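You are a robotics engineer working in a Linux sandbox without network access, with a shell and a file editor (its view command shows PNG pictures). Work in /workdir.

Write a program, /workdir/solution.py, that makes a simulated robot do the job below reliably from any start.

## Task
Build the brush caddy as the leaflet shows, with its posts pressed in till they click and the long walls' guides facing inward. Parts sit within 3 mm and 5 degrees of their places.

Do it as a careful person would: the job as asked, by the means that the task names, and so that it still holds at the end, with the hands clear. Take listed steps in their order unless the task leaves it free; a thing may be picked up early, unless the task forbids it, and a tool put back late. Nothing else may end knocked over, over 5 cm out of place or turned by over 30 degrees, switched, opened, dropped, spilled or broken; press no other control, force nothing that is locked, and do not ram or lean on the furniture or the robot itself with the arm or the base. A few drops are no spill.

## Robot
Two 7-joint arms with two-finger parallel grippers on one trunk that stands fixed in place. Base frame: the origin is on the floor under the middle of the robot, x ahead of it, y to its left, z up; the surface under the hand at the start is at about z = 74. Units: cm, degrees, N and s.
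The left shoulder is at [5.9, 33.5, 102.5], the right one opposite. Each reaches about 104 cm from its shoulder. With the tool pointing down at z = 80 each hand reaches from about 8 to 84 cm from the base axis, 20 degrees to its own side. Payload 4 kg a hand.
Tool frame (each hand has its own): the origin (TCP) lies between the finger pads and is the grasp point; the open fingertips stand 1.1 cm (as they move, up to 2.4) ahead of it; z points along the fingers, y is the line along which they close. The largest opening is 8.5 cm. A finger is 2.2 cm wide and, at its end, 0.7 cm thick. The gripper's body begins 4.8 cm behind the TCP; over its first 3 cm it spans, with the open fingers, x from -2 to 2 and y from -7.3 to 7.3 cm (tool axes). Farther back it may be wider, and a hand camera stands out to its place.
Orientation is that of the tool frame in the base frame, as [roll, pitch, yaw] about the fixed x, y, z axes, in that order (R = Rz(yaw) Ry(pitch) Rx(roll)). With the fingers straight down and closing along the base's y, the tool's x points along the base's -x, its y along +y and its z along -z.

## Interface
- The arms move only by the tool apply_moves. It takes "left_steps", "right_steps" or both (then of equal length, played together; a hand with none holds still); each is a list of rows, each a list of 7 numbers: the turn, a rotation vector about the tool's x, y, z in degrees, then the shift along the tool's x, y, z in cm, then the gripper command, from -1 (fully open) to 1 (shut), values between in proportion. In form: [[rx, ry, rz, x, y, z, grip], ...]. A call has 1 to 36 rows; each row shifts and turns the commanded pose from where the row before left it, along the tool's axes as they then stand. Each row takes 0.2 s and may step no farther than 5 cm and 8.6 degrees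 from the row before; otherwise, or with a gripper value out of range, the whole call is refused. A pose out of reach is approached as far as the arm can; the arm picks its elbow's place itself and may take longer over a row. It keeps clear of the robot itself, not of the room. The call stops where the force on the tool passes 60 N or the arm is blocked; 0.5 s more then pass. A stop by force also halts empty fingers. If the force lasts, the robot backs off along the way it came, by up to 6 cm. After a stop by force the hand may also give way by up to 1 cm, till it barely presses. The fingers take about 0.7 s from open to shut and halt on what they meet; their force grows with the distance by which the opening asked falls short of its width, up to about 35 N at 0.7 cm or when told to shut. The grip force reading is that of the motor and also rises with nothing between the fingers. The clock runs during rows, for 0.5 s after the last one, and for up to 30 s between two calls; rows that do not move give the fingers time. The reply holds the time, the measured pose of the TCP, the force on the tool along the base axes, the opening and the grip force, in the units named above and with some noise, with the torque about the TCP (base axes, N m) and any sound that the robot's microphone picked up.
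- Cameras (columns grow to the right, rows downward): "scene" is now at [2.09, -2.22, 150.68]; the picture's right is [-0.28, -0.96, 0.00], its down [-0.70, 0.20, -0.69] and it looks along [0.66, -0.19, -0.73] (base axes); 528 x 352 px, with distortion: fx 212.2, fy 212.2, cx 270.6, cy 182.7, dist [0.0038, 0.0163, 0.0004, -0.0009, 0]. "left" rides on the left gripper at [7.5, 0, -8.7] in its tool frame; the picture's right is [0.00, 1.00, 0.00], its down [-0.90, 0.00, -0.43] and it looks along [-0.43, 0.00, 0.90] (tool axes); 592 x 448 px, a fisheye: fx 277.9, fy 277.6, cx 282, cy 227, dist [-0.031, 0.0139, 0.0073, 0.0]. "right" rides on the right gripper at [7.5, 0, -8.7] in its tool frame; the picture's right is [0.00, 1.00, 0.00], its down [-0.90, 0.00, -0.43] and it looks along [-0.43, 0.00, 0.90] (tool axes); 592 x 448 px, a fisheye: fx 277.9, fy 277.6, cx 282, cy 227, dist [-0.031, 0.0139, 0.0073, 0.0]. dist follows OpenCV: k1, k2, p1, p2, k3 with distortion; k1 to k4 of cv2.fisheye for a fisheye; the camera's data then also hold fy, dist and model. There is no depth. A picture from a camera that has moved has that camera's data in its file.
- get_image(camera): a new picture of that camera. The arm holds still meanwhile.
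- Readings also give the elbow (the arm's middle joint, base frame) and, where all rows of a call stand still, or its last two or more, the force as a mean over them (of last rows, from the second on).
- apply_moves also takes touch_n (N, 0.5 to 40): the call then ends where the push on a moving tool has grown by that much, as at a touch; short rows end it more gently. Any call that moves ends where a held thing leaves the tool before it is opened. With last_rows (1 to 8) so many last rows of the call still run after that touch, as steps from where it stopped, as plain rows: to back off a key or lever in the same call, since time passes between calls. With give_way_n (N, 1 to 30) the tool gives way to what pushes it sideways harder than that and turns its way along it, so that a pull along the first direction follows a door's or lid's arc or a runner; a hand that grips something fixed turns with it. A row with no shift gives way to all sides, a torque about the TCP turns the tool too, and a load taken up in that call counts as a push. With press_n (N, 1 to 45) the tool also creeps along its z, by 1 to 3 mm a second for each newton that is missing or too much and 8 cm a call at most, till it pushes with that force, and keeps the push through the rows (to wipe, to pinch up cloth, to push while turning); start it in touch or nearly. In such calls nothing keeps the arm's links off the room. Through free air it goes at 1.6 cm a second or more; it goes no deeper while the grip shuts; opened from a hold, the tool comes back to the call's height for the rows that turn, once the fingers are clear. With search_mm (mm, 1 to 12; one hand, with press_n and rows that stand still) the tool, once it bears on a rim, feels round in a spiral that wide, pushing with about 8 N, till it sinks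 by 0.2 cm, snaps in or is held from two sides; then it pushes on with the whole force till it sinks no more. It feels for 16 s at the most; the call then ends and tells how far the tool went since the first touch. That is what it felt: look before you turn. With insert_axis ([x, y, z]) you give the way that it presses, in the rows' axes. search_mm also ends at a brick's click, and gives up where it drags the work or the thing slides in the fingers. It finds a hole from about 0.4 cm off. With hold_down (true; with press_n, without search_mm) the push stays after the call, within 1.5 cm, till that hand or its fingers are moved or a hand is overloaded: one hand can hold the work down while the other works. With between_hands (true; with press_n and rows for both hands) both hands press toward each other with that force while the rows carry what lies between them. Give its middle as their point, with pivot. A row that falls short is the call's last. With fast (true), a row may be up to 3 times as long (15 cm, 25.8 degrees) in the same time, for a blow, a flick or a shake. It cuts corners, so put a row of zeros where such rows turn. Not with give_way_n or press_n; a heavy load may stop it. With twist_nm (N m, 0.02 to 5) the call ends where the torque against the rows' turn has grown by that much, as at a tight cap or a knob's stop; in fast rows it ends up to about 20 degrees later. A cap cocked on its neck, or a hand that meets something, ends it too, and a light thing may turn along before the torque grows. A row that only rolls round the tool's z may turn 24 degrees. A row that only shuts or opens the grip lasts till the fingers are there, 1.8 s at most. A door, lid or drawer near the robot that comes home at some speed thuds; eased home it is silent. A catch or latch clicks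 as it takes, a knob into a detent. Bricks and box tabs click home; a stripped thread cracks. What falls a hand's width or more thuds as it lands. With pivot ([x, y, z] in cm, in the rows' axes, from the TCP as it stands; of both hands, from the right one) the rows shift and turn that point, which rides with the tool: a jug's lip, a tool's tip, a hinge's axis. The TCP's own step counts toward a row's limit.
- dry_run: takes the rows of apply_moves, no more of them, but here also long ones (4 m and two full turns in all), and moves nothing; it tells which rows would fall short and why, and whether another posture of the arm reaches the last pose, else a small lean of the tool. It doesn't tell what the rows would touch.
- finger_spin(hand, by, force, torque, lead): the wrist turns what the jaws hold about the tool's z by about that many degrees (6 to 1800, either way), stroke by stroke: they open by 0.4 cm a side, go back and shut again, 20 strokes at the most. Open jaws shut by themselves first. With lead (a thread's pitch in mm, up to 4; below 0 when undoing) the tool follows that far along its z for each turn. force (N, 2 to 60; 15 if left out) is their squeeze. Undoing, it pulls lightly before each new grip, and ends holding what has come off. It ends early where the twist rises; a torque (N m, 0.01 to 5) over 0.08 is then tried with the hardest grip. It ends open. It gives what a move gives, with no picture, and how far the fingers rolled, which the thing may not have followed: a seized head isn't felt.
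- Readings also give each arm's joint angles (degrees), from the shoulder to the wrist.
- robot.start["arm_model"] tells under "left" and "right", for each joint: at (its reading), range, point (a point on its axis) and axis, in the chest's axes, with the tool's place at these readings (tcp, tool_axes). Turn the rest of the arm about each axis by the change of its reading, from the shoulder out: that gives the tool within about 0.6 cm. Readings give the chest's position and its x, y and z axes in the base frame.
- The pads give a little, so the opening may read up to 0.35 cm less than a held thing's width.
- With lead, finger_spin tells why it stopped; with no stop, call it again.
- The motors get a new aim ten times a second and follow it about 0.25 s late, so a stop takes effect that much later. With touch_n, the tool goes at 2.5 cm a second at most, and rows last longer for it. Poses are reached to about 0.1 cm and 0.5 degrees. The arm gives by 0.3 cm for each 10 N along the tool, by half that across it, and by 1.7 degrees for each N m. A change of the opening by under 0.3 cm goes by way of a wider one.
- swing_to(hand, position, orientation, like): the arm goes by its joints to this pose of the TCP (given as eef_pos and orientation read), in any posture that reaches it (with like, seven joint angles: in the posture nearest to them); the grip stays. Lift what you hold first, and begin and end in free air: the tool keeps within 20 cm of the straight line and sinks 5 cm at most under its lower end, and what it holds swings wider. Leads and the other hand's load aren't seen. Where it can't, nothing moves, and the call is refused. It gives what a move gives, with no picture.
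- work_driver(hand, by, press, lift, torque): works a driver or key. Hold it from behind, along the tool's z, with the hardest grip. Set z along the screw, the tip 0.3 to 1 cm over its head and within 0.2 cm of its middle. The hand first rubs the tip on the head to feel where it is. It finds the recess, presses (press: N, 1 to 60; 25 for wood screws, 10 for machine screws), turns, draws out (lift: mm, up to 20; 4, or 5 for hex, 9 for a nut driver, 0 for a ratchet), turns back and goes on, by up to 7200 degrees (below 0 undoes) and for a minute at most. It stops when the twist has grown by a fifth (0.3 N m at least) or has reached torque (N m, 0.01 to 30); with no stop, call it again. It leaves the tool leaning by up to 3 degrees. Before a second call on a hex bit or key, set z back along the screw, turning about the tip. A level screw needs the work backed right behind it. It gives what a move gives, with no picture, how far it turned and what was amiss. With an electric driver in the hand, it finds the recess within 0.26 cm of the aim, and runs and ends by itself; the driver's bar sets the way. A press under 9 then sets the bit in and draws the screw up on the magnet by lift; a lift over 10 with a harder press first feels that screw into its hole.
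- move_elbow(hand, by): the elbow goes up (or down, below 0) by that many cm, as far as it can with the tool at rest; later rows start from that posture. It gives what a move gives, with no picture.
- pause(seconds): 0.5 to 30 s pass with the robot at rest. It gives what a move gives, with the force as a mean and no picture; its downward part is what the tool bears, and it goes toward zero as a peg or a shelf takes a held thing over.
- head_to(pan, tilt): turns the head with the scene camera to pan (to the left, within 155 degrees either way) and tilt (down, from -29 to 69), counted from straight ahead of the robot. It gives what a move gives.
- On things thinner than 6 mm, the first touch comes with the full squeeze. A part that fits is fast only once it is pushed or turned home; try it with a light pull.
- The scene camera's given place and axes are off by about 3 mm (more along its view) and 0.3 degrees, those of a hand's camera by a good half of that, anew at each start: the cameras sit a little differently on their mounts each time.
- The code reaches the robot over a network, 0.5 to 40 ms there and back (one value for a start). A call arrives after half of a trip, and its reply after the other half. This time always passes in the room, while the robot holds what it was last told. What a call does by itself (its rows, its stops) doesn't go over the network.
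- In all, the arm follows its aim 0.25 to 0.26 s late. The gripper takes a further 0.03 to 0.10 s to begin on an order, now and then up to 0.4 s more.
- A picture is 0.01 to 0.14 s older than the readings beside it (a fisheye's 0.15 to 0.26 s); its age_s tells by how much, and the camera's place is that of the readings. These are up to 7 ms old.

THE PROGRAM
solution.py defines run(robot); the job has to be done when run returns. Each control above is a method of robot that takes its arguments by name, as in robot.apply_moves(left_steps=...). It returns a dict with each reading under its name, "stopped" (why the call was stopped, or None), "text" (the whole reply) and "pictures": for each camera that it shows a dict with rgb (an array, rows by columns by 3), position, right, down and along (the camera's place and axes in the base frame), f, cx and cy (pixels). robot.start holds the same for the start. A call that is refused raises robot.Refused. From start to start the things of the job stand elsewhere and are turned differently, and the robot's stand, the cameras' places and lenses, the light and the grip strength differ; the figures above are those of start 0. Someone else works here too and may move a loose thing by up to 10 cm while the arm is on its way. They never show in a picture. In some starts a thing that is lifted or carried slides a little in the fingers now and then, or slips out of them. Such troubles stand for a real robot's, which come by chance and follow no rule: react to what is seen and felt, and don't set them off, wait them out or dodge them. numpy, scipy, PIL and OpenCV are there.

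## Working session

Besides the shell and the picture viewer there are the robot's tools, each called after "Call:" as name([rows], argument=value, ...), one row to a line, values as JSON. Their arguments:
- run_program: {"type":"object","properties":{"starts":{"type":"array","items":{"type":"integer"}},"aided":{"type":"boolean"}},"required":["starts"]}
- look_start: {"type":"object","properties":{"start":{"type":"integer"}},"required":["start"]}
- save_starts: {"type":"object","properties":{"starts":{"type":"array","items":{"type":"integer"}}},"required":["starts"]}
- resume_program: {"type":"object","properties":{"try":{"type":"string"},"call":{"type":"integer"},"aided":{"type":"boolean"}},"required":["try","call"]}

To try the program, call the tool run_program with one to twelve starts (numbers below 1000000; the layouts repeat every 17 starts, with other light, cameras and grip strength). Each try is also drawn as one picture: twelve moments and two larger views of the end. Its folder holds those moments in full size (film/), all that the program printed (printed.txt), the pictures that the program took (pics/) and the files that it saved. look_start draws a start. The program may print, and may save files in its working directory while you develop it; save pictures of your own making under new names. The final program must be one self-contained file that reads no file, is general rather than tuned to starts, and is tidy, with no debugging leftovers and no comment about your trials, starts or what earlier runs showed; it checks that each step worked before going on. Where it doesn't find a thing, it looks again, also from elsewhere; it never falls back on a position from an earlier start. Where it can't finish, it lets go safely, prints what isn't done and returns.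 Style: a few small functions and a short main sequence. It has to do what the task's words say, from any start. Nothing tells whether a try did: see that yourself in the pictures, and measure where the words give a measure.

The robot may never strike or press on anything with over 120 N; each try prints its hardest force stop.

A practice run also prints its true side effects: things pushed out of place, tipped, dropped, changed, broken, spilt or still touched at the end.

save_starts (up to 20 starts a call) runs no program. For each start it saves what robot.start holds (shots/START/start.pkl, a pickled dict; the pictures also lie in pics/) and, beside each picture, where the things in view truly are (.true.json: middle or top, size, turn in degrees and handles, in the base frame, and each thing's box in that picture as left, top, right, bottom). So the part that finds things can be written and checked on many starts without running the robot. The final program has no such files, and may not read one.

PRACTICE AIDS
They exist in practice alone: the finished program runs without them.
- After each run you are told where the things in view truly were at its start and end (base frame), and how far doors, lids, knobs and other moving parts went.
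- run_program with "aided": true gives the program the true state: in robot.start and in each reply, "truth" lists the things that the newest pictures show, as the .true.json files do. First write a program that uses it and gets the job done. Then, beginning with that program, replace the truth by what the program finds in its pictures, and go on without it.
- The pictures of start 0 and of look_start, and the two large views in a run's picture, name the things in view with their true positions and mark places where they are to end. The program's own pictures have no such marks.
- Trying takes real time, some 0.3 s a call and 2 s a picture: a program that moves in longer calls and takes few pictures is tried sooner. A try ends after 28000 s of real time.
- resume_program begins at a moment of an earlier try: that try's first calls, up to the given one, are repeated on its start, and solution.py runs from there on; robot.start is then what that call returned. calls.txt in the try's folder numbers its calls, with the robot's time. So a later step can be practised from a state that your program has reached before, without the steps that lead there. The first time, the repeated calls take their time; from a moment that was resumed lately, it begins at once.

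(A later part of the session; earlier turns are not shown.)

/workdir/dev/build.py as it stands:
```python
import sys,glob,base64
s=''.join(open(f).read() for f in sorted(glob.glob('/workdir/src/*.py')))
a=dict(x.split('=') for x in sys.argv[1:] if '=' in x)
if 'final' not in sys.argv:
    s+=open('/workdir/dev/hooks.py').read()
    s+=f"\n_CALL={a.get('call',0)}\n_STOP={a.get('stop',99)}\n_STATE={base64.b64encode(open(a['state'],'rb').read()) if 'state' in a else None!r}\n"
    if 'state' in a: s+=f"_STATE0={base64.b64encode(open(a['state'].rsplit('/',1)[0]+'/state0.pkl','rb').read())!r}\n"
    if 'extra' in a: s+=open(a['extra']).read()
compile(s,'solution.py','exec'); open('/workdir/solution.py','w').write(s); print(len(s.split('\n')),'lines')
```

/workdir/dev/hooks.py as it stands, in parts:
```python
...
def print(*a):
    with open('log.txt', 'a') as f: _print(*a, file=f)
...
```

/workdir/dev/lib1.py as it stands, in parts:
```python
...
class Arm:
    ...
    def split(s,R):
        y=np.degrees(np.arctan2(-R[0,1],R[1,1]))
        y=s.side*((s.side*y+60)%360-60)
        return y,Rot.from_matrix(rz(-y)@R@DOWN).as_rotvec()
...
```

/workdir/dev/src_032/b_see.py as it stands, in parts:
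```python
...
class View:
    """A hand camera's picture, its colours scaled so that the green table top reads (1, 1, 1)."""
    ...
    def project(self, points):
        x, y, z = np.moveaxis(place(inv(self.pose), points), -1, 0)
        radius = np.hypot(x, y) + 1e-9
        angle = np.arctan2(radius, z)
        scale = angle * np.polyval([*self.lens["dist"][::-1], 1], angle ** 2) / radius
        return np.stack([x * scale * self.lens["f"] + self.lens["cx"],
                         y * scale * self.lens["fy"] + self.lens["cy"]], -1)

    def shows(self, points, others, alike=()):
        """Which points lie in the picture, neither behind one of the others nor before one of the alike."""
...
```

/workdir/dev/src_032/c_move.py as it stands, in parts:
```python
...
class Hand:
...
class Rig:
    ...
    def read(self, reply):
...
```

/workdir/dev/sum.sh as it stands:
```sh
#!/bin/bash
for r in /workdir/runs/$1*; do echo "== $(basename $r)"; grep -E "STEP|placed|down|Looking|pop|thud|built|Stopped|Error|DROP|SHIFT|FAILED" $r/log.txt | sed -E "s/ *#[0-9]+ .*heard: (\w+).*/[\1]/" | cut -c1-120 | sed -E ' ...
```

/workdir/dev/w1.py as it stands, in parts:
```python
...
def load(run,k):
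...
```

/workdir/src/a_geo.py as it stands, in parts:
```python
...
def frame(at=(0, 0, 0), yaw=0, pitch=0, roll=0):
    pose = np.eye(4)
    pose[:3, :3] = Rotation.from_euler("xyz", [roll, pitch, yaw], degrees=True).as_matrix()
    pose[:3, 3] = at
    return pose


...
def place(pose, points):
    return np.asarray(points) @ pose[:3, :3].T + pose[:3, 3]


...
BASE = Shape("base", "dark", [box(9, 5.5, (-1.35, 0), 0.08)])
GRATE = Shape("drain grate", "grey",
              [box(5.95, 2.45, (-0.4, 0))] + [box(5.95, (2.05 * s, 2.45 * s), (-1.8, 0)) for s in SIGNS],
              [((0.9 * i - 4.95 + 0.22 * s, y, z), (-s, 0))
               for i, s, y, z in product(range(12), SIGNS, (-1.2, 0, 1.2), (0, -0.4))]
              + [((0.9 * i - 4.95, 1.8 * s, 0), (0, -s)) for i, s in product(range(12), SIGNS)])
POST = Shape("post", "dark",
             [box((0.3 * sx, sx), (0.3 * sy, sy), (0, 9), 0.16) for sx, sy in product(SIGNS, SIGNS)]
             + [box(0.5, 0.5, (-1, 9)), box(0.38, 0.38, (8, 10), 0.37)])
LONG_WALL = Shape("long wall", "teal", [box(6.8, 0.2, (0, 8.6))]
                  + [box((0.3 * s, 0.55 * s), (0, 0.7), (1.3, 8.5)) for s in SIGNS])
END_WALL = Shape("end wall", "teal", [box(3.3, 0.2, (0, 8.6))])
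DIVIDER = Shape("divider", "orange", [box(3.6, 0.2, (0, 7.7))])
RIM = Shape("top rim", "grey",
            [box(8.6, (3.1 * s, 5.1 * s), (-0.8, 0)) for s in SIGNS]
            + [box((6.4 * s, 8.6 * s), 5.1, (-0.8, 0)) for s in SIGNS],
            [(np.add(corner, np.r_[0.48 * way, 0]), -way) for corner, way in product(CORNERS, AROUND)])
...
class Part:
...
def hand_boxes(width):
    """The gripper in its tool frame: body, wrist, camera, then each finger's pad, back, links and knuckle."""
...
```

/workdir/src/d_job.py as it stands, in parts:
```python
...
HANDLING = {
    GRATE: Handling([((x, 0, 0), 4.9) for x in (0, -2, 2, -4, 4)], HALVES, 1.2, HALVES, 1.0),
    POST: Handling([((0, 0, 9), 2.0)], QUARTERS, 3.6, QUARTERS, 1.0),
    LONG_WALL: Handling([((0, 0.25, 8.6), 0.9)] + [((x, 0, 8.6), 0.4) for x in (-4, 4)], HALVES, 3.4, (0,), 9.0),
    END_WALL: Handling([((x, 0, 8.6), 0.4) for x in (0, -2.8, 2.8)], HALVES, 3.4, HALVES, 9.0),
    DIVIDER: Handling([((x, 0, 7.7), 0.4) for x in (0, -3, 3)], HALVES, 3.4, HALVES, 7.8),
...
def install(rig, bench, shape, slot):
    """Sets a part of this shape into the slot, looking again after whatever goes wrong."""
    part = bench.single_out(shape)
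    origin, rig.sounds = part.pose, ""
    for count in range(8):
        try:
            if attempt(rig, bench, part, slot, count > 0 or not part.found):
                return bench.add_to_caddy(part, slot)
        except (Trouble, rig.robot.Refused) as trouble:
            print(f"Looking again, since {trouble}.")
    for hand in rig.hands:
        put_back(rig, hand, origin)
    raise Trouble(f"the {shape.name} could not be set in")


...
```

Call:
run_program(starts=[100,101,102,103,104,105,106,107,108,109,110,111])

```text
start 100: the program ran to its end; ended at 1239 s after 602 calls; force stops 0; side effects: none; picture: runs/036_start100/film.png
truly, at the start (base frame, cm): caddy base middle [59.7, 3.5, 74.8], turned -75.0 degrees; drain grate middle [47.1, -18.0, 75.7], turned -92.0 degrees; long wall panel middle [67.2, 32.9, 78.9], turned -89.0 degrees; end wall panel middle [55.8, 38.5, 78.9], turned -89.0 degrees; long wall panel middle [61.7, 32.8, 78.9], turned -89.0 degrees; end wall panel middle [56.1, 26.9, 78.9], turned -89.0 degrees; dividing panel middle [49.4, 32.5, 78.4], turned -89.0 degrees; top rim middle [62.7, -23.4, 77.0], turned -82.0 degrees; corner post middle [69.5, -13.3, 80.2], turned -82.0 degrees; corner post middle [70.4, -19.2, 80.2], turned -82.0 degrees; corner post middle [71.2, -25.2, 80.2], turned -82.0 degrees; corner post middle [72.1, -31.1, 80.2], turned -82.0 degrees; panel rack middle [56.9, 32.7, 74.9], turned -89.0 degrees; post block middle [60.9, -23.6, 75.3], turned -82.0 degrees
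truly, at the end (base frame, cm): caddy base middle [59.6, 3.3, 74.8], turned -75.0 degrees; drain grate middle [59.4, 3.4, 75.5], turned 105.0 degrees; long wall panel middle [63.0, 4.3, 79.9], turned -75.0 degrees; end wall panel middle [54.7, 14.9, 75.2], turned -113.0 degrees; long wall panel middle [56.0, 2.5, 79.9], turned 105.0 degrees; end wall panel middle [61.4, -3.8, 79.9], turned -165.0 degrees; dividing panel middle [49.4, 32.5, 78.4], turned -89.0 degrees; top rim middle [62.7, -23.4, 77.0], turned -82.0 degrees; corner post middle [65.2, -2.8, 80.2], turned -165.0 degrees; corner post middle [57.7, -4.8, 80.2], turned -75.0 degrees; corner post middle [61.4, 11.5, 80.2], turned 15.0 degrees; corner post middle [53.9, 9.5, 80.2], turned -76.0 degrees; panel rack middle [56.9, 32.7, 74.9], turned -89.0 degrees; post block middle [60.9, -23.6, 75.3], turned -82.0 degrees

start 101: the program ran to its end; ended at 904 s after 463 calls; force stops 0; side effects: none; picture: runs/036_start101/film.png
truly, at the start (base frame, cm): caddy base middle [55.0, 4.4, 74.8], turned -83.0 degrees; drain grate middle [55.2, -7.2, 75.7], turned -152.0 degrees; long wall panel middle [64.2, 32.0, 78.9], turned -90.0 degrees; end wall panel middle [53.0, 37.8, 78.9], turned -90.0 degrees; long wall panel middle [58.7, 32.0, 78.9], turned -90.0 degrees; end wall panel middle [53.0, 26.2, 78.9], turned -90.0 degrees; dividing panel middle [46.5, 32.0, 78.4], turned -90.0 degrees; top rim middle [55.8, -26.0, 77.0], turned -90.0 degrees; corner post middle [64.0, -17.0, 80.2], turned -90.0 degrees; corner post middle [64.0, -23.0, 80.2], turned -90.0 degrees; corner post middle [64.0, -29.0, 80.2], turned -90.0 degrees; corner post middle [64.0, -35.0, 80.2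], turned -90.0 degrees; panel rack middle [54.0, 32.0, 74.9], turned -90.0 degrees; post block middle [54.0, -26.0, 75.3], turned -90.0 degrees; yellow dishcloth middle [81.1, 16.5, 76.5]; red napkin middle [86.5, 39.0, 75.8]
truly, at the end (base frame, cm): caddy base middle [54.9, 4.0, 74.8], turned -83.0 degrees; drain grate middle [54.8, 3.9, 75.5], turned 97.0 degrees; long wall panel middle [58.5, 4.5, 79.9], turned -83.0 degrees; end wall panel middle [53.9, 11.4, 79.9], turned 7.0 degrees; long wall panel middle [51.2, 3.6, 79.9], turned 97.0 degrees; end wall panel middle [55.7, -3.3, 79.9], turned -173.0 degrees; dividing panel middle [54.8, 4.1, 80.2], turned 7.0 degrees; top rim middle [54.9, 4.0, 85.0], turned -83.0 degrees; corner post middle [59.6, -2.9, 80.2], turned -83.0 degrees; corner post middle [51.8, -3.8, 80.2], turned -83.0 degrees; corner post middle [57.9, 11.8, 80.2], turned -173.0 degrees; corner post middle [50.1, 10.9, 80.2], turned -173.0 degrees; panel rack middle [54.0, 31.2, 74.9], turned -91.0 degrees; post block middle [54.0, -26.0, 75.3], turned -90.0 degrees

start 102: the program ran to its end; ended at 930 s after 506 calls; force stops 0; side effects: none; picture: runs/036_start102/film.png
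truly, at the start (base frame, cm): caddy base middle [55.4, -9.7, 74.8], turned -94.0 degrees; drain grate middle [66.9, -18.2, 75.7], turned -80.0 degrees; long wall panel middle [64.2, 17.0, 78.9], turned -90.0 degrees; end wall panel middle [53.0, 22.8, 78.9], turned -90.0 degrees; long wall panel middle [58.7, 17.0, 78.9], turned -90.0 degrees; end wall panel middle [53.0, 11.2, 78.9], turned -90.0 degrees; dividing panel middle [46.5, 17.0, 78.4], turned -90.0 degrees; top rim middle [58.0, -36.3, 77.0], turned -88.0 degrees; corner post middle [65.9, -27.1, 80.2], turned -88.0 degrees; corner post middle [66.1, -33.1, 80.2], turned -88.0 degrees; corner post middle [66.3, -39.1, 80.2], turned -88.0 degrees; corner post middle [66.5, -45.1, 80.2], turned -88.0 degrees; panel rack middle [54.0, 17.0, 74.9], turned -90.0 degrees; post block middle [56.2, -36.4, 75.3], turned -88.0 degrees
truly, at the end (base frame, cm): caddy base middle [55.4, -9.5, 74.8], turned -94.0 degrees; drain grate middle [55.4, -9.5, 75.5], turned 86.0 degrees; long wall panel middle [51.9, -9.2, 79.9], turned 86.0 degrees; end wall panel middle [55.0, -16.8, 79.9], turned 176.0 degrees; long wall panel middle [59.0, -9.7, 79.9], turned -94.0 degrees; end wall panel middle [55.9, -2.2, 79.9], turned -4.0 degrees; dividing panel middle [55.5, -9.4, 80.2], turned 176.0 degrees; top rim middle [55.5, -9.6, 85.0], turned 86.0 degrees; corner post middle [52.0, -1.9, 80.2], turned -3.0 degrees; corner post middle [59.8, -2.4, 80.2], turned -4.0 degrees; corner post middle [51.1, -16.6, 80.2], turned -4.0 degrees; corner post middle [58.8, -17.1, 80.2], turned -4.0 degrees; post block middle [56.2, -36.4, 75.3], turned -88.0 degrees; panel rack middle [54.0, 17.0, 74.9], turned -90.0 degrees

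start 103: the program ran to its end; ended at 979 s after 498 calls; force stops 0; side effects: none; picture: runs/036_start103/film.png
truly, at the start (base frame, cm): caddy base middle [48.4, -11.8, 74.8], turned -6.0 degrees; drain grate middle [48.6, -51.3, 75.7], turned 14.0 degrees; long wall panel middle [59.2, 22.0, 78.9], turned -90.0 degrees; end wall panel middle [48.0, 27.8, 78.9], turned -90.0 degrees; long wall panel middle [53.7, 22.0, 78.9], turned -90.0 degrees; end wall panel middle [48.0, 16.2, 78.9], turned -90.0 degrees; dividing panel middle [41.5, 22.0, 78.4], turned -90.0 degrees; top rim middle [48.8, -34.7, 77.0], turned -95.0 degrees; corner post middle [57.8, -26.5, 80.2], turned -95.0 degrees; corner post middle [57.2, -32.5, 80.2], turned -95.0 degrees; corner post middle [56.7, -38.5, 80.2], turned -95.0 degrees; corner post middle [56.1, -44.4, 80.2], turned -95.0 degrees; panel rack middle [49.0, 22.0, 74.9], turned -90.0 degrees; yellow dishcloth middle [76.1, 6.5, 76.5]; post block middle [47.0, -34.6, 75.3], turned -95.0 degrees; red napkin middle [81.5, 29.0, 75.8]
truly, at the end (base frame, cm): caddy base middle [48.3, -12.0, 74.8], turned -7.0 degrees; drain grate middle [48.2, -12.0, 75.5], turned -7.0 degrees; long wall panel middle [48.6, -8.3, 79.9], turned -7.0 degrees; end wall panel middle [40.9, -11.0, 79.9], turned -97.0 degrees; long wall panel middle [47.7, -15.5, 79.9], turned 173.0 degrees; end wall panel middle [55.5, -12.9, 79.9], turned -97.0 degrees; dividing panel middle [48.2, -11.9, 80.2], turned 83.0 degrees; top rim middle [48.2, -12.0, 85.0], turned 173.0 degrees; corner post middle [56.1, -9.0, 80.2], turned -97.0 degrees; corner post middle [55.1, -16.7, 80.2], turned -96.0 degrees; corner post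 middle [41.4, -7.2, 80.2], turned -7.0 degrees; corner post middle [40.4, -15.0, 80.2], turned -97.0 degrees; post block middle [47.0, -34.6, 75.3], turned -95.0 degrees; panel rack middle [49.0, 22.0, 74.9], turned -90.0 degrees; caddy leaflet middle [79.3, -27.8, 87.3], turned -95.0 degrees

start 104: the program ran to its end; ended at 1416 s after 725 calls; force stops 0; side effects: none; picture: runs/036_start104/film.png
truly, at the start (base frame, cm): caddy base middle [47.4, -0.6, 74.8], turned -74.0 degrees; drain grate middle [39.3, 0.0, 76.1], turned -119.0 degrees; long wall panel middle [58.4, 28.4, 78.9], turned -88.0 degrees; end wall panel middle [46.9, 33.8, 78.9], turned -88.0 degrees; long wall panel middle [52.9, 28.2, 78.9], turned -88.0 degrees; end wall panel middle [47.3, 22.2, 78.9], turned -88.0 degrees; dividing panel middle [40.6, 27.8, 78.4], turned -88.0 degrees; top rim middle [55.5, -30.1, 77.0], turned -90.0 degrees; corner post middle [63.7, -21.1, 80.2], turned -90.0 degrees; corner post middle [63.7, -27.1, 80.2], turned -90.0 degrees; corner post middle [63.6, -33.1, 80.2], turned -90.0 degrees; corner post middle [63.6, -39.1, 80.2], turned -90.0 degrees; post block middle [53.7, -30.1, 75.3], turned -90.0 degrees; panel rack middle [48.1, 28.1, 74.9], turned -88.0 degrees; caddy leaflet middle [80.1, -26.8, 87.3], turned -90.0 degrees; yellow dishcloth middle [76.1, 11.5, 76.5]
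truly, at the end (base frame, cm): caddy base middle [47.5, -0.6, 74.8], turned -74.0 degrees; drain grate middle [47.5, -0.5, 75.5], turned -74.0 degrees; long wall panel middle [51.0, 0.4, 79.9], turned -74.0 degrees; end wall panel middle [45.4, 6.6, 79.9], turned -164.0 degrees; long wall panel middle [44.1, -1.7, 79.9], turned 106.0 degrees; end wall panel middle [49.5, -7.7, 79.9], turned -164.0 degrees; dividing panel middle [6.7, 19.8, 4.8], turned -173.0 degrees; top rim middle [55.5, -30.1, 77.0], turned -90.0 degrees; corner post middle [53.3, -6.6, 80.2], turned -74.0 degrees; corner post middle [45.8, -8.8, 80.2], turned -74.0 degrees; corner post middle [49.1, 7.6, 80.2], turned -74.0 degrees; corner post middle [41.7, 5.4, 80.2], turned 16.0 degrees; panel rack middle [48.2, 28.1, 74.9], turned -88.0 degrees; post block middle [53.6, -30.1, 75.3], turned -90.0 degrees; caddy leaflet middle [80.1, -26.8, 87.3], turned -90.0 degrees

start 105: the program ran to its end; ended at 718 s after 262 calls; force stops 0; side effects: none; picture: runs/036_start105/film.png
truly, at the start (base frame, cm): caddy base middle [58.6, -9.5, 74.8], turned 108.0 degrees; drain grate middle [74.0, -54.6, 75.7], turned 77.0 degrees; long wall panel middle [74.2, 22.0, 78.9], turned -90.0 degrees; end wall panel middle [63.0, 27.8, 78.9], turned -90.0 degrees; long wall panel middle [68.7, 22.0, 78.9], turned -90.0 degrees; end wall panel middle [63.0, 16.2, 78.9], turned -90.0 degrees; dividing panel middle [56.5, 22.0, 78.4], turned -90.0 degrees; top rim middle [65.8, -36.0, 77.0], turned -90.0 degrees; corner post middle [74.0, -27.0, 80.2], turned -90.0 degrees; corner post middle [74.0, -33.0, 80.2], turned -90.0 degrees; corner post middle [74.0, -39.0, 80.2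], turned -90.0 degrees; corner post middle [74.0, -45.0, 80.2], turned -90.0 degrees; panel rack middle [64.0, 22.0, 74.9], turned -90.0 degrees
truly, at the end (base frame, cm): caddy base middle [58.6, -9.5, 74.8], turned 108.0 degrees; drain grate middle [74.0, -54.6, 75.7], turned 77.0 degrees; long wall panel middle [74.2, 22.0, 78.9], turned -90.0 degrees; end wall panel middle [63.0, 27.8, 78.9], turned -90.0 degrees; long wall panel middle [68.7, 22.0, 78.9], turned -90.0 degrees; end wall panel middle [63.0, 16.2, 78.9], turned -90.0 degrees; dividing panel middle [56.5, 22.0, 78.4], turned -90.0 degrees; top rim middle [65.8, -36.0, 77.0], turned -90.0 degrees; corner post middle [74.0, -27.0, 80.2], turned -90.0 degrees; corner post middle [74.0, -33.0, 80.2], turned -90.0 degrees; corner post middle [74.0, -39.0, 80.2], turned -90.0 degrees; corner post middle [74.0, -45.0, 80.2], turned -90.0 degrees; post block middle [64.0, -36.0, 75.3], turned -90.0 degrees; panel rack middle [64.0, 22.0, 74.9], turned -90.0 degrees

start 106: the program ran to its end; ended at 563 s after 277 calls; force stops 0; side effects: none; picture: runs/036_start106/film.png
truly, at the start (base frame, cm): caddy base middle [55.4, 3.0, 74.8], turned 126.0 degrees; drain grate middle [46.9, -33.2, 76.5], turned -179.0 degrees; long wall panel middle [69.2, 32.0, 78.9], turned -90.0 degrees; end wall panel middle [58.0, 37.8, 78.9], turned -90.0 degrees; long wall panel middle [63.7, 32.0, 78.9], turned -90.0 degrees; end wall panel middle [58.0, 26.2, 78.9], turned -90.0 degrees; dividing panel middle [51.5, 32.0, 78.4], turned -90.0 degrees; top rim middle [58.9, -26.6, 77.0], turned -85.0 degrees; corner post middle [66.3, -16.8, 80.2], turned -85.0 degrees; corner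 post middle [66.8, -22.8, 80.2], turned -85.0 degrees; corner post middle [67.4, -28.8, 80.2], turned -85.0 degrees; corner post middle [68.0, -34.8, 80.2], turned -85.0 degrees; post block middle [57.2, -26.7, 75.3], turned -85.0 degrees; panel rack middle [59.0, 32.0, 74.9], turned -90.0 degrees; caddy leaflet middle [89.4, -16.0, 87.3], turned -93.0 degrees
truly, at the end (base frame, cm): caddy base middle [55.4, 3.0, 74.8], turned 126.0 degrees; drain grate middle [46.9, -33.2, 76.5], turned -179.0 degrees; long wall panel middle [69.2, 32.0, 78.9], turned -90.0 degrees; end wall panel middle [58.0, 37.8, 78.9], turned -90.0 degrees; long wall panel middle [63.7, 32.0, 78.9], turned -90.0 degrees; end wall panel middle [58.0, 26.2, 78.9], turned -90.0 degrees; dividing panel middle [51.5, 32.0, 78.4], turned -90.0 degrees; top rim middle [58.9, -26.6, 77.0], turned -85.0 degrees; corner post middle [66.3, -16.8, 80.2], turned -85.0 degrees; corner post middle [66.8, -22.8, 80.2], turned -85.0 degrees; corner post middle [67.4, -28.8, 80.2], turned -85.0 degrees; corner post middle [68.0, -34.8, 80.2], turned -85.0 degrees; post block middle [57.2, -26.7, 75.3], turned -85.0 degrees; panel rack middle [59.0, 32.0, 74.9], turned -90.0 degrees

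start 107: the program did not end by itself; ended at 386 s after 208 calls; force stops 0; side effects: none; picture: runs/036_start107/film.png
truly, at the start (base frame, cm): caddy base middle [51.9, -1.9, 74.8], turned -70.0 degrees; drain grate middle [49.5, -7.3, 76.5], turned -13.0 degrees; long wall panel middle [63.4, 28.2, 78.9], turned -87.0 degrees; end wall panel middle [51.9, 33.4, 78.9], turned -87.0 degrees; long wall panel middle [57.9, 27.9, 78.9], turned -87.0 degrees; end wall panel middle [52.5, 21.8, 78.9], turned -87.0 degrees; dividing panel middle [45.7, 27.2, 78.4], turned -87.0 degrees; top rim middle [56.5, -30.4, 77.0], turned -69.0 degrees; corner post middle [60.9, -19.0, 80.2], turned -69.0 degrees; corner post middle [63.1, -24.6, 80.2], turned -69.0 degrees; corner post middle [65.3, -30.2, 80.2], turned -69.0 degrees; corner post middle [67.4, -35.8, 80.2], turned -69.0 degrees; panel rack middle [53.2, 27.7, 74.9], turned -87.0 degrees; post block middle [54.8, -31.0, 75.3], turned -69.0 degrees
truly, at the end (base frame, cm): caddy base middle [51.9, -2.0, 74.8], turned -71.0 degrees; drain grate middle [51.9, -2.1, 75.5], turned -71.0 degrees; long wall panel middle [63.4, 28.2, 78.9], turned -87.0 degrees; end wall panel middle [51.9, 33.4, 78.9], turned -87.0 degrees; long wall panel middle [57.9, 27.9, 78.9], turned -87.0 degrees; end wall panel middle [52.5, 21.8, 78.9], turned -87.0 degrees; dividing panel middle [45.7, 27.2, 78.4], turned -87.0 degrees; top rim middle [56.5, -30.4, 77.0], turned -69.0 degrees; corner post middle [58.0, -7.7, 80.2], turned -70.0 degrees; corner post middle [50.7, -10.2, 80.2], turned -70.0 degrees; corner post middle [53.1, 6.3, 80.2], turned -70.0 degrees; corner post middle [44.6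, 4.3, 76.6], turned 135.0 degrees; panel rack middle [53.2, 27.7, 74.9], turned -87.0 degrees; post block middle [54.8, -31.0, 75.3], turned -69.0 degrees

start 108: the program ran to its end; ended at 961 s after 478 calls; force stops 0; side effects: none; picture: runs/036_start108/film.png
truly, at the start (base frame, cm): caddy base middle [49.5, -8.7, 74.8], turned 173.0 degrees; drain grate middle [47.8, -5.0, 76.5], turned -159.0 degrees; long wall panel middle [64.2, 22.0, 78.9], turned -90.0 degrees; end wall panel middle [53.0, 27.8, 78.9], turned -90.0 degrees; long wall panel middle [58.7, 22.0, 78.9], turned -90.0 degrees; end wall panel middle [53.0, 16.2, 78.9], turned -90.0 degrees; dividing panel middle [46.5, 22.0, 78.4], turned -90.0 degrees; top rim middle [57.3, -35.3, 77.0], turned -86.0 degrees; corner post middle [64.9, -25.7, 80.2], turned -86.0 degrees; corner post middle [65.3, -31.7, 80.2], turned -86.0 degrees; corner post middle [65.7, -37.7, 80.2], turned -86.0 degrees; corner post middle [66.0, -43.7, 80.2], turned -86.0 degrees; panel rack middle [54.0, 22.0, 74.9], turned -90.0 degrees; post block middle [55.5, -35.4, 75.3], turned -86.0 degrees; yellow dishcloth middle [81.1, 6.5, 76.5]; red napkin middle [86.5, 29.0, 75.8]
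truly, at the end (base frame, cm): caddy base middle [49.6, -8.6, 74.8], turned 174.0 degrees; drain grate middle [49.7, -8.5, 75.5], turned 174.0 degrees; long wall panel middle [50.1, -4.9, 79.9], turned -6.0 degrees; end wall panel middle [42.2, -7.8, 79.9], turned -96.0 degrees; long wall panel middle [49.3, -12.2, 79.9], turned 174.0 degrees; end wall panel middle [57.0, -9.4, 79.9], turned 84.0 degrees; dividing panel middle [49.7, -8.5, 80.2], turned 84.0 degrees; top rim middle [49.7, -8.5, 85.0], turned -7.0 degrees; corner post middle [57.4, -5.5, 80.2], turned -97.0 degrees; corner post middle [56.6, -13.3, 80.2], turned -97.0 degrees; corner post middle [42.7, -3.9, 80.2], turned -6.0 degrees; corner post middle [41.9, -11.6, 80.2], turned -7.0 degrees; post block middle [55.5, -35.4, 75.3], turned -86.0 degrees; panel rack middle [54.0, 22.0, 74.9], turned -90.0 degrees

start 109: the program ran to its end; ended at 1074 s after 535 calls; force stops 0; side effects: none; picture: runs/036_start109/film.png
truly, at the start (base frame, cm): caddy base middle [50.4, -10.6, 74.8], turned -89.0 degrees; drain grate middle [52.7, -21.7, 76.5], turned 59.0 degrees; long wall panel middle [59.2, 17.0, 78.9], turned -90.0 degrees; end wall panel middle [48.0, 22.8, 78.9], turned -90.0 degrees; long wall panel middle [53.7, 17.0, 78.9], turned -90.0 degrees; end wall panel middle [48.0, 11.2, 78.9], turned -90.0 degrees; dividing panel middle [41.5, 17.0, 78.4], turned -90.0 degrees; top rim middle [50.8, -39.6, 77.0], turned -89.0 degrees; corner post middle [58.8, -30.5, 80.2], turned -89.0 degrees; corner post middle [58.9, -36.5, 80.2], turned -89.0 degrees; corner post middle [59.0, -42.5, 80.2], turned -89.0 degrees; corner post middle [59.1, -48.5, 80.2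], turned -89.0 degrees; panel rack middle [49.0, 17.0, 74.9], turned -90.0 degrees; post block middle [49.0, -39.7, 75.3], turned -89.0 degrees; yellow dishcloth middle [76.1, 1.5, 76.5]; caddy leaflet middle [78.1, -40.1, 87.3], turned -92.0 degrees
truly, at the end (base frame, cm): caddy base middle [50.4, -10.6, 74.8], turned -88.0 degrees; drain grate middle [50.5, -10.6, 75.5], turned -88.0 degrees; long wall panel middle [54.2, -10.6, 79.9], turned -88.0 degrees; end wall panel middle [48.0, 22.8, 78.9], turned -90.0 degrees; long wall panel middle [46.7, -10.6, 79.9], turned 92.0 degrees; end wall panel middle [50.6, -7.7, 78.3], turned 92.0 degrees; dividing panel middle [41.5, 17.0, 78.4], turned -90.0 degrees; top rim middle [50.8, -39.6, 77.0], turned -89.0 degrees; corner post middle [54.5, -17.9, 80.2], turned -89.0 degrees; corner post middle [46.8, -18.1, 80.2], turned -89.0 degrees; corner post middle [54.1, -3.1, 80.2], turned -179.0 degrees; corner post middle [46.3, -3.3, 80.2], turned -179.0 degrees; post block middle [49.0, -39.7, 75.3], turned -89.0 degrees; panel rack middle [49.0, 17.0, 74.9], turned -90.0 degrees; caddy leaflet middle [78.1, -40.1, 87.3], turned -92.0 degrees

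start 110: the program ran to its end; ended at 866 s after 375 calls; force stops 0; side effects: pc post3 on the floor; picture: runs/036_start110/film.png
truly, at the start (base frame, cm): caddy base middle [57.4, 3.5, 74.8], turned -169.0 degrees; drain grate middle [70.6, 1.4, 75.8], turned -2.0 degrees; long wall panel middle [74.2, 32.0, 78.9], turned -90.0 degrees; end wall panel middle [63.0, 37.8, 78.9], turned -90.0 degrees; long wall panel middle [68.7, 32.0, 78.9], turned -90.0 degrees; end wall panel middle [63.0, 26.2, 78.9], turned -90.0 degrees; dividing panel middle [56.5, 32.0, 78.4], turned -90.0 degrees; top rim middle [66.2, -21.8, 77.0], turned -104.0 degrees; corner post middle [76.3, -15.1, 80.2], turned -104.0 degrees; corner post middle [74.9, -20.9, 80.2], turned -104.0 degrees; corner post middle [73.4, -26.7, 80.2], turned -104.0 degrees; corner post middle [72.0, -32.5, 80.2], turned -104.0 degrees; panel rack middle [64.0, 32.0, 74.9], turned -90.0 degrees
truly, at the end (base frame, cm): caddy base middle [57.3, 3.5, 74.8], turned -169.0 degrees; drain grate middle [57.3, 3.5, 75.5], turned 10.0 degrees; long wall panel middle [74.2, 32.0, 78.9], turned -90.0 degrees; end wall panel middle [63.0, 37.8, 78.9], turned -90.0 degrees; long wall panel middle [68.7, 32.0, 78.9], turned -90.0 degrees; end wall panel middle [63.0, 26.2, 78.9], turned -90.0 degrees; dividing panel middle [56.5, 32.0, 78.4], turned -90.0 degrees; top rim middle [66.2, -21.8, 77.0], turned -104.0 degrees; corner post middle [65.3, 1.1, 80.2], turned -79.0 degrees; corner post middle [63.9, 8.7, 80.2], turned -169.0 degrees; corner post middle [49.3, 6.0, 80.2], turned -79.0 degrees; corner post middle [39.5, 6.1, 1.0], turned 1.0 degrees; panel rack middle [64.0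, 32.0, 74.9], turned -90.0 degrees; post block middle [64.5, -21.4, 75.3], turned -104.0 degrees

start 111: the program ran to its end; ended at 902 s after 449 calls; force stops 0; side effects: none; picture: runs/036_start111/film.png
truly, at the start (base frame, cm): caddy base middle [66.0, 8.0, 74.8], turned -90.0 degrees; drain grate middle [53.7, 8.3, 74.9], turned 179.0 degrees; long wall panel middle [73.5, 38.4, 78.9], turned -88.0 degrees; end wall panel middle [62.0, 43.7, 78.9], turned -88.0 degrees; long wall panel middle [68.0, 38.2, 78.9], turned -88.0 degrees; end wall panel middle [62.5, 32.1, 78.9], turned -88.0 degrees; dividing panel middle [55.8, 37.7, 78.4], turned -88.0 degrees; top rim middle [66.9, -18.1, 77.0], turned -96.0 degrees; corner post middle [76.1, -10.0, 80.2], turned -96.0 degrees; corner post middle [75.4, -16.0, 80.2], turned -96.0 degrees; corner post middle [74.7, -22.0, 80.2], turned -96.0 degrees; corner post middle [74.1, -27.9, 80.2], turned -96.0 degrees; panel rack middle [63.3, 38.0, 74.9], turned -88.0 degrees
truly, at the end (base frame, cm): caddy base middle [66.0, 8.0, 74.8], turned -90.0 degrees; drain grate middle [66.0, 7.9, 75.5], turned -90.0 degrees; long wall panel middle [69.6, 8.0, 79.9], turned -91.0 degrees; end wall panel middle [66.1, 15.4, 79.9], turned 180.0 degrees; long wall panel middle [62.3, 8.1, 79.9], turned 90.0 degrees; end wall panel middle [66.0, 0.5, 79.9], turned 180.0 degrees; dividing panel middle [65.9, 8.0, 80.2], turned 180.0 degrees; top rim middle [66.0, 8.0, 85.0], turned -90.0 degrees; corner post middle [69.8, 0.6, 80.2], turned -90.0 degrees; corner post middle [62.0, 0.6, 80.2], turned -91.0 degrees; corner post middle [69.9, 15.4, 80.2], turned 179.0 degrees; corner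 post middle [62.1, 15.4, 80.2], turned -90.0 degrees; panel rack middle [63.2, 38.0, 74.9], turned -88.0 degrees; post block middle [65.1, -17.9, 75.3], turned -96.0 degrees
```

```bash
cd /workdir; python3 dev/build.py final; dev/sum.sh 036 | sed -E 's/Looking again, since//g; s/\|[0-9]+( d[-0-9.]+)+ T //g' | cut -c1-700
```

```text
1208 lines
== 036_start100
|3 DROP 10 15 [thud]  the post slipped out. F d0.07 T |8 DROP 8 12 [thud]  the end wall slipped out. F  the end wall was not gripped. F  the end wall was not gripped. F  the end wall was not gripped. F  the end wall was not gripped. F  the end wall was not gripped. F  the end wall was not gripped. F  the end wall was not gripped. Stopped, since the end wall could not be set in. Not set in: end wall, divider, top rim 
== 036_start101
|4 DROP 0 5 [thud]  the post slipped out. F d0.04 T |8 DROP 7 12 [thud]  the end wall slipped out. F d-0.02 T The caddy is built. 
== 036_start102
|7 DROP 6 11 [thud]  the end wall slipped out. F d0.05 T |10 DROP 13 18  the top rim slipped out. F d1.11 d1.02 d0.98 d1.03 d1.02 d0.93 d1.01 d1.05 d1.01 d0.06 T The caddy is built. 
== 036_start103
|7 DROP 6 10 [thud]  the end wall slipped out. F d9.08 d0.08 T |8 d0.16 F T |10 DROP 20 25  the top rim slipped out. F d0.11 T The caddy is built. 
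== 036_start104
|1  the post slipped out. F d0.1 T |4 DROP 10 15 [thud]  the post slipped out. F d0.88 d-0.01 T |8 DROP 8 12 [thud]  the end wall slipped out. F d0.27 T |9 [thud]  the divider slipped out.  the divider was not found.  the divider was not found.  the divider was not found.  the divider was not found.  the divider was not found.  the divider was not found.  the divider was not found. Stopped, since the divider could not be set in. Not set in: divider, top rim 
== 036_start105
|0  the drain grate was not found.  the drain grate was not found.  the drain grate was not found.  the drain grate was not found.  the drain grate was not found.  the drain grate was not found.  the drain grate was not found.  the drain grate was not found. Stopped, since the drain grate could not be set in. Not set in: drain grate, post, post, post, post, long wall, long wal 
== 036_start106
|0  the drain grate was not found.  the drain grate was not found.  the drain grate was not found.  the drain grate was not found.  the drain grate was not found.  the drain grate was not found.  the drain grate was not found.  the drain grate was not found. Stopped, since the drain grate could not be set in. Not set in: drain grate, post, post, post, post, long wall, long wal 
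== 036_start107
|4 DROP 11 14 [thud]  the post slipped out. 
== 036_start108
|4 DROP 8 13 [thud]  the post slipped out. F d0.06 T |5 DROP 8 13 [thud]  the long wall slipped out. F d0.12 T The caddy is built. 
== 036_start109
|7 DROP 11 15  the end wall slipped out. F  the end wall was not gripped. F  the end wall was not gripped. F  the end wall is not where it was. F  the end wall is not where it was. F  the end wall is not where it was. F  the end wall is not where it was. F  the end wall is not where it was. Stopped, since the end wall could not be set in. Not set in: end wall, end wall, divider, top rim 
== 036_start110
|4 DROP 10 12 [thud]  the post slipped out. [thud]  the post was not found.  the post was not found.  the post was not found.  the post was not found.  the post was not found.  the post was not found.  the post was not found. Stopped, since the post could not be set in. Not set in: post, long wall, long wall, end wall, end wall, divider, top ri 
== 036_start111
|0 DROP 14 19 [thud]  the drain grate slipped out. F d0.44 T |8 DROP 10 13 [thud]  the end wall slipped out. F d8.91 d0.11 T The caddy is built. 
```

```bash
cd /workdir; cat runs/036_start107/printed.txt | tail -5 | cut -c1-300; tail -4 runs/036_start107/log.txt | cut -c1-200; ls runs/036_start107; free -g | head -2; for s in 105 106; do grep -E "search|near|fit " runs/036_start$s/log.txt | head -12 | sed -E 's/ +/ /g' | cut -c1-160; done
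cat > dev/g1.py <<'E'
import pickle,sys,glob,time
exec(''.join(open(f).read() for f in sorted(glob.glob('/workdir/src/*.py'))))
np.set_printoptions(precision=2,suppress=True,linewidth=200)
def views_of(run,n0=0,n1=99999,k=None):
    out=[]
    for s in pickle.load(open(f'runs/{run}/shots.pkl','rb'))[:k]:
        if n0<=s['n']<=n1:
            for p,m,nm in zip(s['pics'],s['mounts'],s['names']):
                h=Hand(nm,1); h.mount=m; out.append(View(p,h,s['grippers']))
    return out
def crop(v,im,at,r=60,size=200):
    c=v.project(np.array(at,float)).astype(int).clip((0,0),(591,447))
    return cv2.resize(np.pad(im,((r,r),(r,r),(0,0)))[c[1]:c[1]+2*r,c[0]:c[0]+2*r],(size,size))
if __name__=='__main__':
  rows=[]
  for run,at in (('036_start105',(74,-54.6,76.5)),('036_start106',(46.9,-33.2,77.3))):
    V=[v for v in views_of(run,k=8) if v.hand.name=='right']; V=[V[i] for i in (0,1,6)]
    rows.append(np.hstack([crop(v,np.asarray(v.lens['rgb']),at) for v in V]+[crop(v,np.uint8(np.dstack([v.masks['grey']*255,v.table*70,v.masks['grey']*255])),at) for v in V]))
  cv2.imwrite('dev/cut.png',np.vstack(rows)[...,::-1])
E
python3 dev/g1.py
```

```text
   #203 t380.9 apply [11, 11]  l [44.97, 35.03, 108.04] F[0.7, -0.1, -0.5] w8.54 r [42.1, 6.87, 95.28] F[-0.1, 0.6, 0.4] w8.52   
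   look 31 (#205)
   #206 t384.7 apply [11, 11]  l [44.92, 34.99, 107.85] F[-0.3, 0.3, 0.7] w8.54 r [37.87, -0.15, 95.27] F[-0.4, 0.4, -0.3] w8.52   
   look 32 (#208)
calls.txt
film
film.png
log.txt
pics
printed.txt
solution.py
state0.pkl
state1.pkl
state2.pkl
state3.pkl
state4.pkl
               total        used        free      shared  buff/cache   available
Mem:               3           0           3           0           0           3
 search base 1 True [ 58.46 -9.57 75.55 -0. -0. -72.26] 1.0
 fit base 1 [ 58.68 -9.54 75.55 -0. -0. -72.09] moved [ 0.04 0.22 -0. -0. -0. 0.17] [0.91 0.87 0.8 0.89 0.89 0.9 0.9 0.91]
 search top rim 1 False [ 0. 0. 77.4 0. 0. 0. ] 1.7
 search post 4 True [ 74.06 -45. 75.6 -0. -0. -0.02] 2.6
 search long wall 4 True [69.01 22.02 74.6 -0. 0. 90.12] 3.8
 search divider 1 True [ 56.53 21.96 74.6 -0. -0. -89.83] 3.2
 search drain grate 1 False [ 0. 0. 76.6 0. 0. 0. ] 3.2
 search top rim 1 False [ 0. 0. 77.4 0. 0. 0. ] 3.2
 search drain grate 1 False [ 0. 0. 76.6 0. 0. 0. ] 5.9
 near drain grate True 0.53 [ 69.08 -33.44 79.31 -43.26 0.13 -89.55] 7.1
 near drain grate False 0.43 [ 69.08 -33.44 79.31 -43.26 0.13 -89.55] 9.2
 search top rim 1 False [ 0. 0. 77.4 0. 0. 0. ] 3.1
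 search base 1 True [ 55.47 3.1 75.55 0. 0. -53.84] 1.1
 fit base 1 [ 55.44 3.01 75.55 -0. 0. -53.6 ] moved [ 0.05 -0.07 -0. -0. 0. 0.24] [0.89 0.91 0.87 0.84 0.87 0.89 0.91 0.91]
 search top rim 1 True [ 58.93 -26.62 77.4 -0. -0. -84.61] 1.9
 search post 4 True [ 67.91 -34.78 75.6 -0. -0. 5.42] 2.7
 search long wall 4 True [63.94 31.96 74.6 -0. 0. 90.06] 4.0
 search divider 1 True [ 51.47 31.92 74.6 0. -0. -89.48] 3.4
 search drain grate 1 False [ 0. 0. 76.6 0. 0. 0. ] 4.4
 search drain grate 1 False [ 0. 0. 76.6 0. 0. 0. ] 6.0
 near drain grate False 0.01 [ 0. 0. 76.6 0. 0. 0. ] 5.0
 near drain grate False 0.01 [ 0. 0. 76.6 0. 0. 0. ] 4.8
 search drain grate 1 False [ 0. 0. 76.6 0. 0. 0. ] 6.0
 near drain grate False 0.03 [ 0. 0. 76.6 0. 0. 0. ] 5.1
```

View /workdir/dev/cut.png

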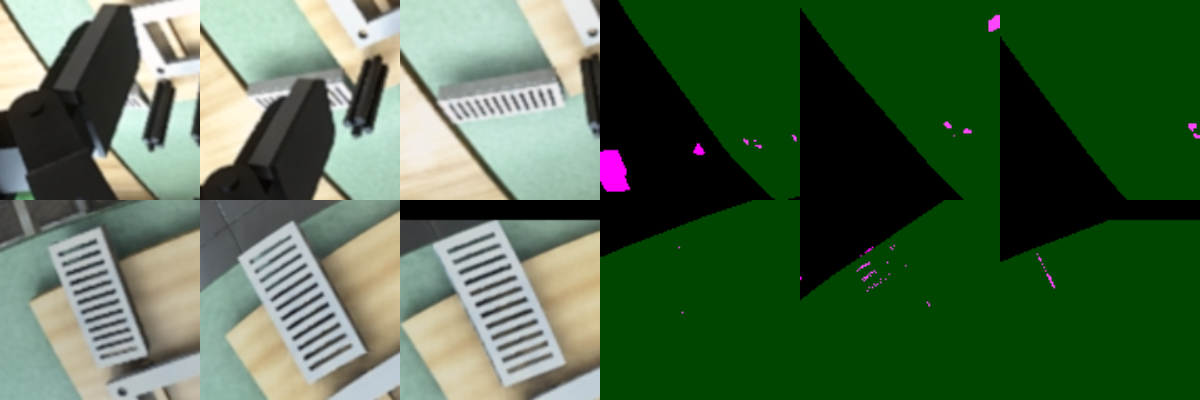

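Call:
save_starts(starts=[105,106,200,201,202,203,204,205,206,207,208,209,210,211,212,213,214,215,216,217])

```text
shots/105: start.pkl, pics/000_scene.true.json, pics/000_right.true.json, pics/000_left.true.json
shots/106: start.pkl, pics/000_scene.true.json, pics/000_right.true.json, pics/000_left.true.json
shots/200: start.pkl, pics/000_scene.true.json, pics/000_right.true.json, pics/000_left.true.json
shots/201: start.pkl, pics/000_scene.true.json, pics/000_right.true.json, pics/000_left.true.json
shots/202: start.pkl, pics/000_scene.true.json, pics/000_right.true.json, pics/000_left.true.json
shots/203: start.pkl, pics/000_scene.true.json, pics/000_right.true.json, pics/000_left.true.json
shots/204: start.pkl, pics/000_scene.true.json, pics/000_right.true.json, pics/000_left.true.json
shots/205: start.pkl, pics/000_scene.true.json, pics/000_right.true.json, pics/000_left.true.json
shots/206: start.pkl, pics/000_scene.true.json, pics/000_right.true.json, pics/000_left.true.json
shots/207: start.pkl, pics/000_scene.true.json, pics/000_right.true.json, pics/000_left.true.json
shots/208: start.pkl, pics/000_scene.true.json, pics/000_right.true.json, pics/000_left.true.json
shots/209: start.pkl, pics/000_scene.true.json, pics/000_right.true.json, pics/000_left.true.json
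shots/210: start.pkl, pics/000_scene.true.json, pics/000_right.true.json, pics/000_left.true.json
shots/211: start.pkl, pics/000_scene.true.json, pics/000_right.true.json, pics/000_left.true.json
shots/212: start.pkl, pics/000_scene.true.json, pics/000_right.true.json, pics/000_left.true.json
shots/213: start.pkl, pics/000_scene.true.json, pics/000_right.true.json, pics/000_left.true.json
shots/214: start.pkl, pics/000_scene.true.json, pics/000_right.true.json, pics/000_left.true.json
shots/215: start.pkl, pics/000_scene.true.json, pics/000_right.true.json, pics/000_left.true.json
shots/216: start.pkl, pics/000_scene.true.json, pics/000_right.true.json, pics/000_left.true.json
shots/217: start.pkl, pics/000_scene.true.json, pics/000_right.true.json, pics/000_left.true.json
```

```bash
cd /workdir; cat > dev/g3.py <<'E'
__name__='x'; exec(open('dev/g1.py').read()); import json,os
shapes={s.name:s for s in [BASE,*HANDLING]}
def samples(p):
    n=p.shape.name
    if n=='top rim': return place(p.pose,[(x,y,0) for x in np.linspace(-5,5,6) for y in (-4.1,4.1)])
    if n=='base': return place(p.pose,[(x,y,0) for x in np.linspace(-5,5,6) for y in (-4.3,4.3)])
    if n=='post': return place(p.pose,[(0,0,z) for z in (3,5,7)])
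    if n in('long wall','end wall','divider'): return place(p.pose,[(x,0,z) for x in (-2.5,2.5) for z in (3,5,7)])
    if n=='drain grate': return place(p.pose,[(x,y,0) for x in np.linspace(-4.5,4.5,11) for y in (-1,1)])
D=[]
def add(tag,views,parts):
    for v in views:
        bl=cv2.GaussianBlur(v.rgb,(0,0),0.7); raw=np.float32(v.lens['rgb']); ref=raw.sum((0,1))/v.rgb.sum((0,1))
        for p in parts:
            s=samples(p); s=s[v.shows(s,set(parts)-{p})]
            if len(s)>=3:
                c=np.rint(v.project(s)).astype(int); D.append((tag,v.hand.name,p.shape.name,p.shape.colour,np.median(bl[c[:,1],c[:,0]],0),v.masks[p.shape.colour][c[:,1],c[:,0]].mean(),ref))
for d in sorted(glob.glob('shots/*')):
    st=pickle.load(open(d+'/start.pkl','rb')); T={}
    for f in glob.glob(d+'/pics/*.true.json'):
        j=json.load(open(f))
        for t in (j if isinstance(j,list) else j.get('things',j)): T[(t['name'],*t['centre'])]=t
    M={'caddy base':(BASE,75.55),'top rim':(RIM,77.4),'corner post':(POST,75.6),'long wall panel':(LONG_WALL,74.6),'end wall panel':(END_WALL,74.6),'dividing panel':(DIVIDER,74.6),'drain grate':(GRATE,None)}
    parts=[Part(M[t['name']][0],frame((*t['centre'][:2],M[t['name']][1] or t['centre'][2]+0.8),t['yaw'])) for t in T.values() if t['name'] in M]
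    G=[(frame(st[f'{n}_eef_pos'],*st[f'{n}_orientation'][::-1]),hand_boxes(8.5)) for n in('left','right')]
    add(d[6:],[View(st['pictures'][n],Hand(n,1),G) for n in('left','right')],parts)
for f in sorted(glob.glob('runs/03[4-6]*/shots.pkl')):
    run=f.split('/')[1]; S=pickle.load(open(f'runs/{run}/state0.pkl','rb'))
    add(run[9:]+'r',views_of(run,k=4),[Part(shapes[n],T) for g in [S['caddy']]+S['groups'] for n,T in g if T[0,3]>20])
pickle.dump(D,open('dev/D.pkl','wb'))
for col in ('grey','dark','teal','orange'):
    E=[d for d in D if d[3]==col]; A=np.array([d[4] for d in E]); r,g,b=A.T
    print(col,len(E),'lights',len({d[0] for d in E}))
    for n,x in (('g',g),('r/g',r/g),('b/g',b/g),('b/r',b/r)): print('  ',n,np.percentile(x,[0,1,3,10,50,90,97,99,100]))
    w={}
    for d in E: w.setdefault(d[:3],[]).append(d[5])
    print('   worst',[(k,round(float(np.mean(x)),2),len(x)) for k,x in sorted(w.items(),key=lambda kv:np.mean(kv[1]))[:9]])
R=np.array([d[6] for d in D]); print('ref r/g',np.percentile(R[:,0]/R[:,1],[0,3,50,97,100]),'b/g',np.percentile(R[:,2]/R[:,1],[0,3,50,97,100]),'g',np.percentile(R[:,1],[0,3,50,97,100]))
E
time python3 dev/g3.py
```

```text
grey 289 lights 51
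   g [0.56 0.64 0.79 0.91 1.2  1.47 1.61 1.75 1.94]
   r/g [0.96 1.05 1.07 1.08 1.12 1.17 1.19 1.21 1.23]
   b/g [1.11 1.13 1.14 1.19 1.25 1.3  1.31 1.33 1.35]
   b/r [0.91 0.94 0.97 1.03 1.11 1.18 1.22 1.25 1.28]
   worst [(('105', 'left', 'drain grate'), 0.0, 1), (('105', 'left', 'top rim'), 0.0, 1), (('105', 'right', 'drain grate'), 0.0, 1), (('105', 'right', 'top rim'), 0.0, 1), (('106', 'right', 'drain grate'), 0.0, 1), (('15', 'right', 'drain grate'), 0.0, 1), (('215', 'right', 'drain grate'), 0.0, 1), (('106r', 'left', 'top rim'), 0.21, 2), (('10', 'right', 'drain grate'), 0.23, 1)]
dark 616 lights 52
   g [0.01 0.06 0.07 0.11 0.24 0.48 0.58 0.67 0.92]
   r/g [1.02 1.06 1.1  1.15 1.24 1.32 1.37 1.46 1.63]
   b/g [0.82 0.9  0.94 1.   1.13 1.25 1.28 1.3  1.39]
   b/r [0.52 0.66 0.7  0.78 0.91 1.08 1.15 1.19 1.34]
   worst [(('105', 'left', 'base'), 0.0, 1), (('12', 'left', 'post'), 0.0, 2), (('206', 'left', 'post'), 0.0, 2), (('6', 'left', 'post'), 0.0, 2), (('200', 'left', 'post'), 0.17, 2), (('8', 'left', 'post'), 0.17, 2), (('104r', 'left', 'post'), 0.22, 6), (('0', 'left', 'post'), 0.33, 1), (('13', 'left', 'post'), 0.33, 2)]
teal 572 lights 52
   g [0.35 0.39 0.42 0.47 0.61 0.79 0.89 1.07 1.3 ]
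   r/g [0.25 0.29 0.32 0.36 0.47 0.67 0.76 0.86 1.04]
   b/g [0.92 0.97 0.99 1.04 1.11 1.16 1.18 1.2  1.23]
   b/r [0.97 1.16 1.32 1.61 2.36 3.13 3.55 4.01 4.43]
   worst [(('2', 'right', 'end wall'), 0.0, 1), (('12r', 'right', 'end wall'), 0.08, 2), (('103r', 'right', 'end wall'), 0.22, 3), (('104r', 'right', 'end wall'), 0.33, 2), (('109r', 'right', 'end wall'), 0.33, 3), (('101r', 'right', 'end wall'), 0.42, 2), (('2', 'left', 'end wall'), 0.5, 2), (('216', 'right', 'end wall'), 0.5, 2), (('111r', 'right', 'end wall'), 0.5, 2)]
orange 122 lights 52
   g [0.35 0.36 0.41 0.49 0.63 0.81 0.92 0.98 1.17]
   r/g [1.57 1.65 1.75 1.85 2.12 2.29 2.32 2.35 2.37]
   b/g [0.3  0.3  0.31 0.35 0.49 0.66 0.71 0.72 0.79]
   b/r [0.13 0.13 0.14 0.15 0.23 0.35 0.41 0.43 0.5 ]
   worst [(('7r', 'right', 'divider'), 0.5, 1), (('1r', 'right', 'divider'), 0.5, 1), (('104r', 'right', 'divider'), 0.5, 1), (('109r', 'right', 'divider'), 0.5, 1), (('102r', 'right', 'divider'), 0.58, 2), (('106r', 'right', 'divider'), 0.67, 1), (('1', 'right', 'divider'), 0.75, 1), (('209', 'left', 'divider'), 0.83, 1), (('12r', 'right', 'divider'), 0.83, 1)]
ref r/g [0.75 0.79 0.84 0.91 0.93] b/g [0.73 0.77 0.85 0.91 0.93] g [ 93.    98.97 137.99 170.01 184.03]
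real	0m9.767s
user	0m6.300s
sys	0m1.793s
```

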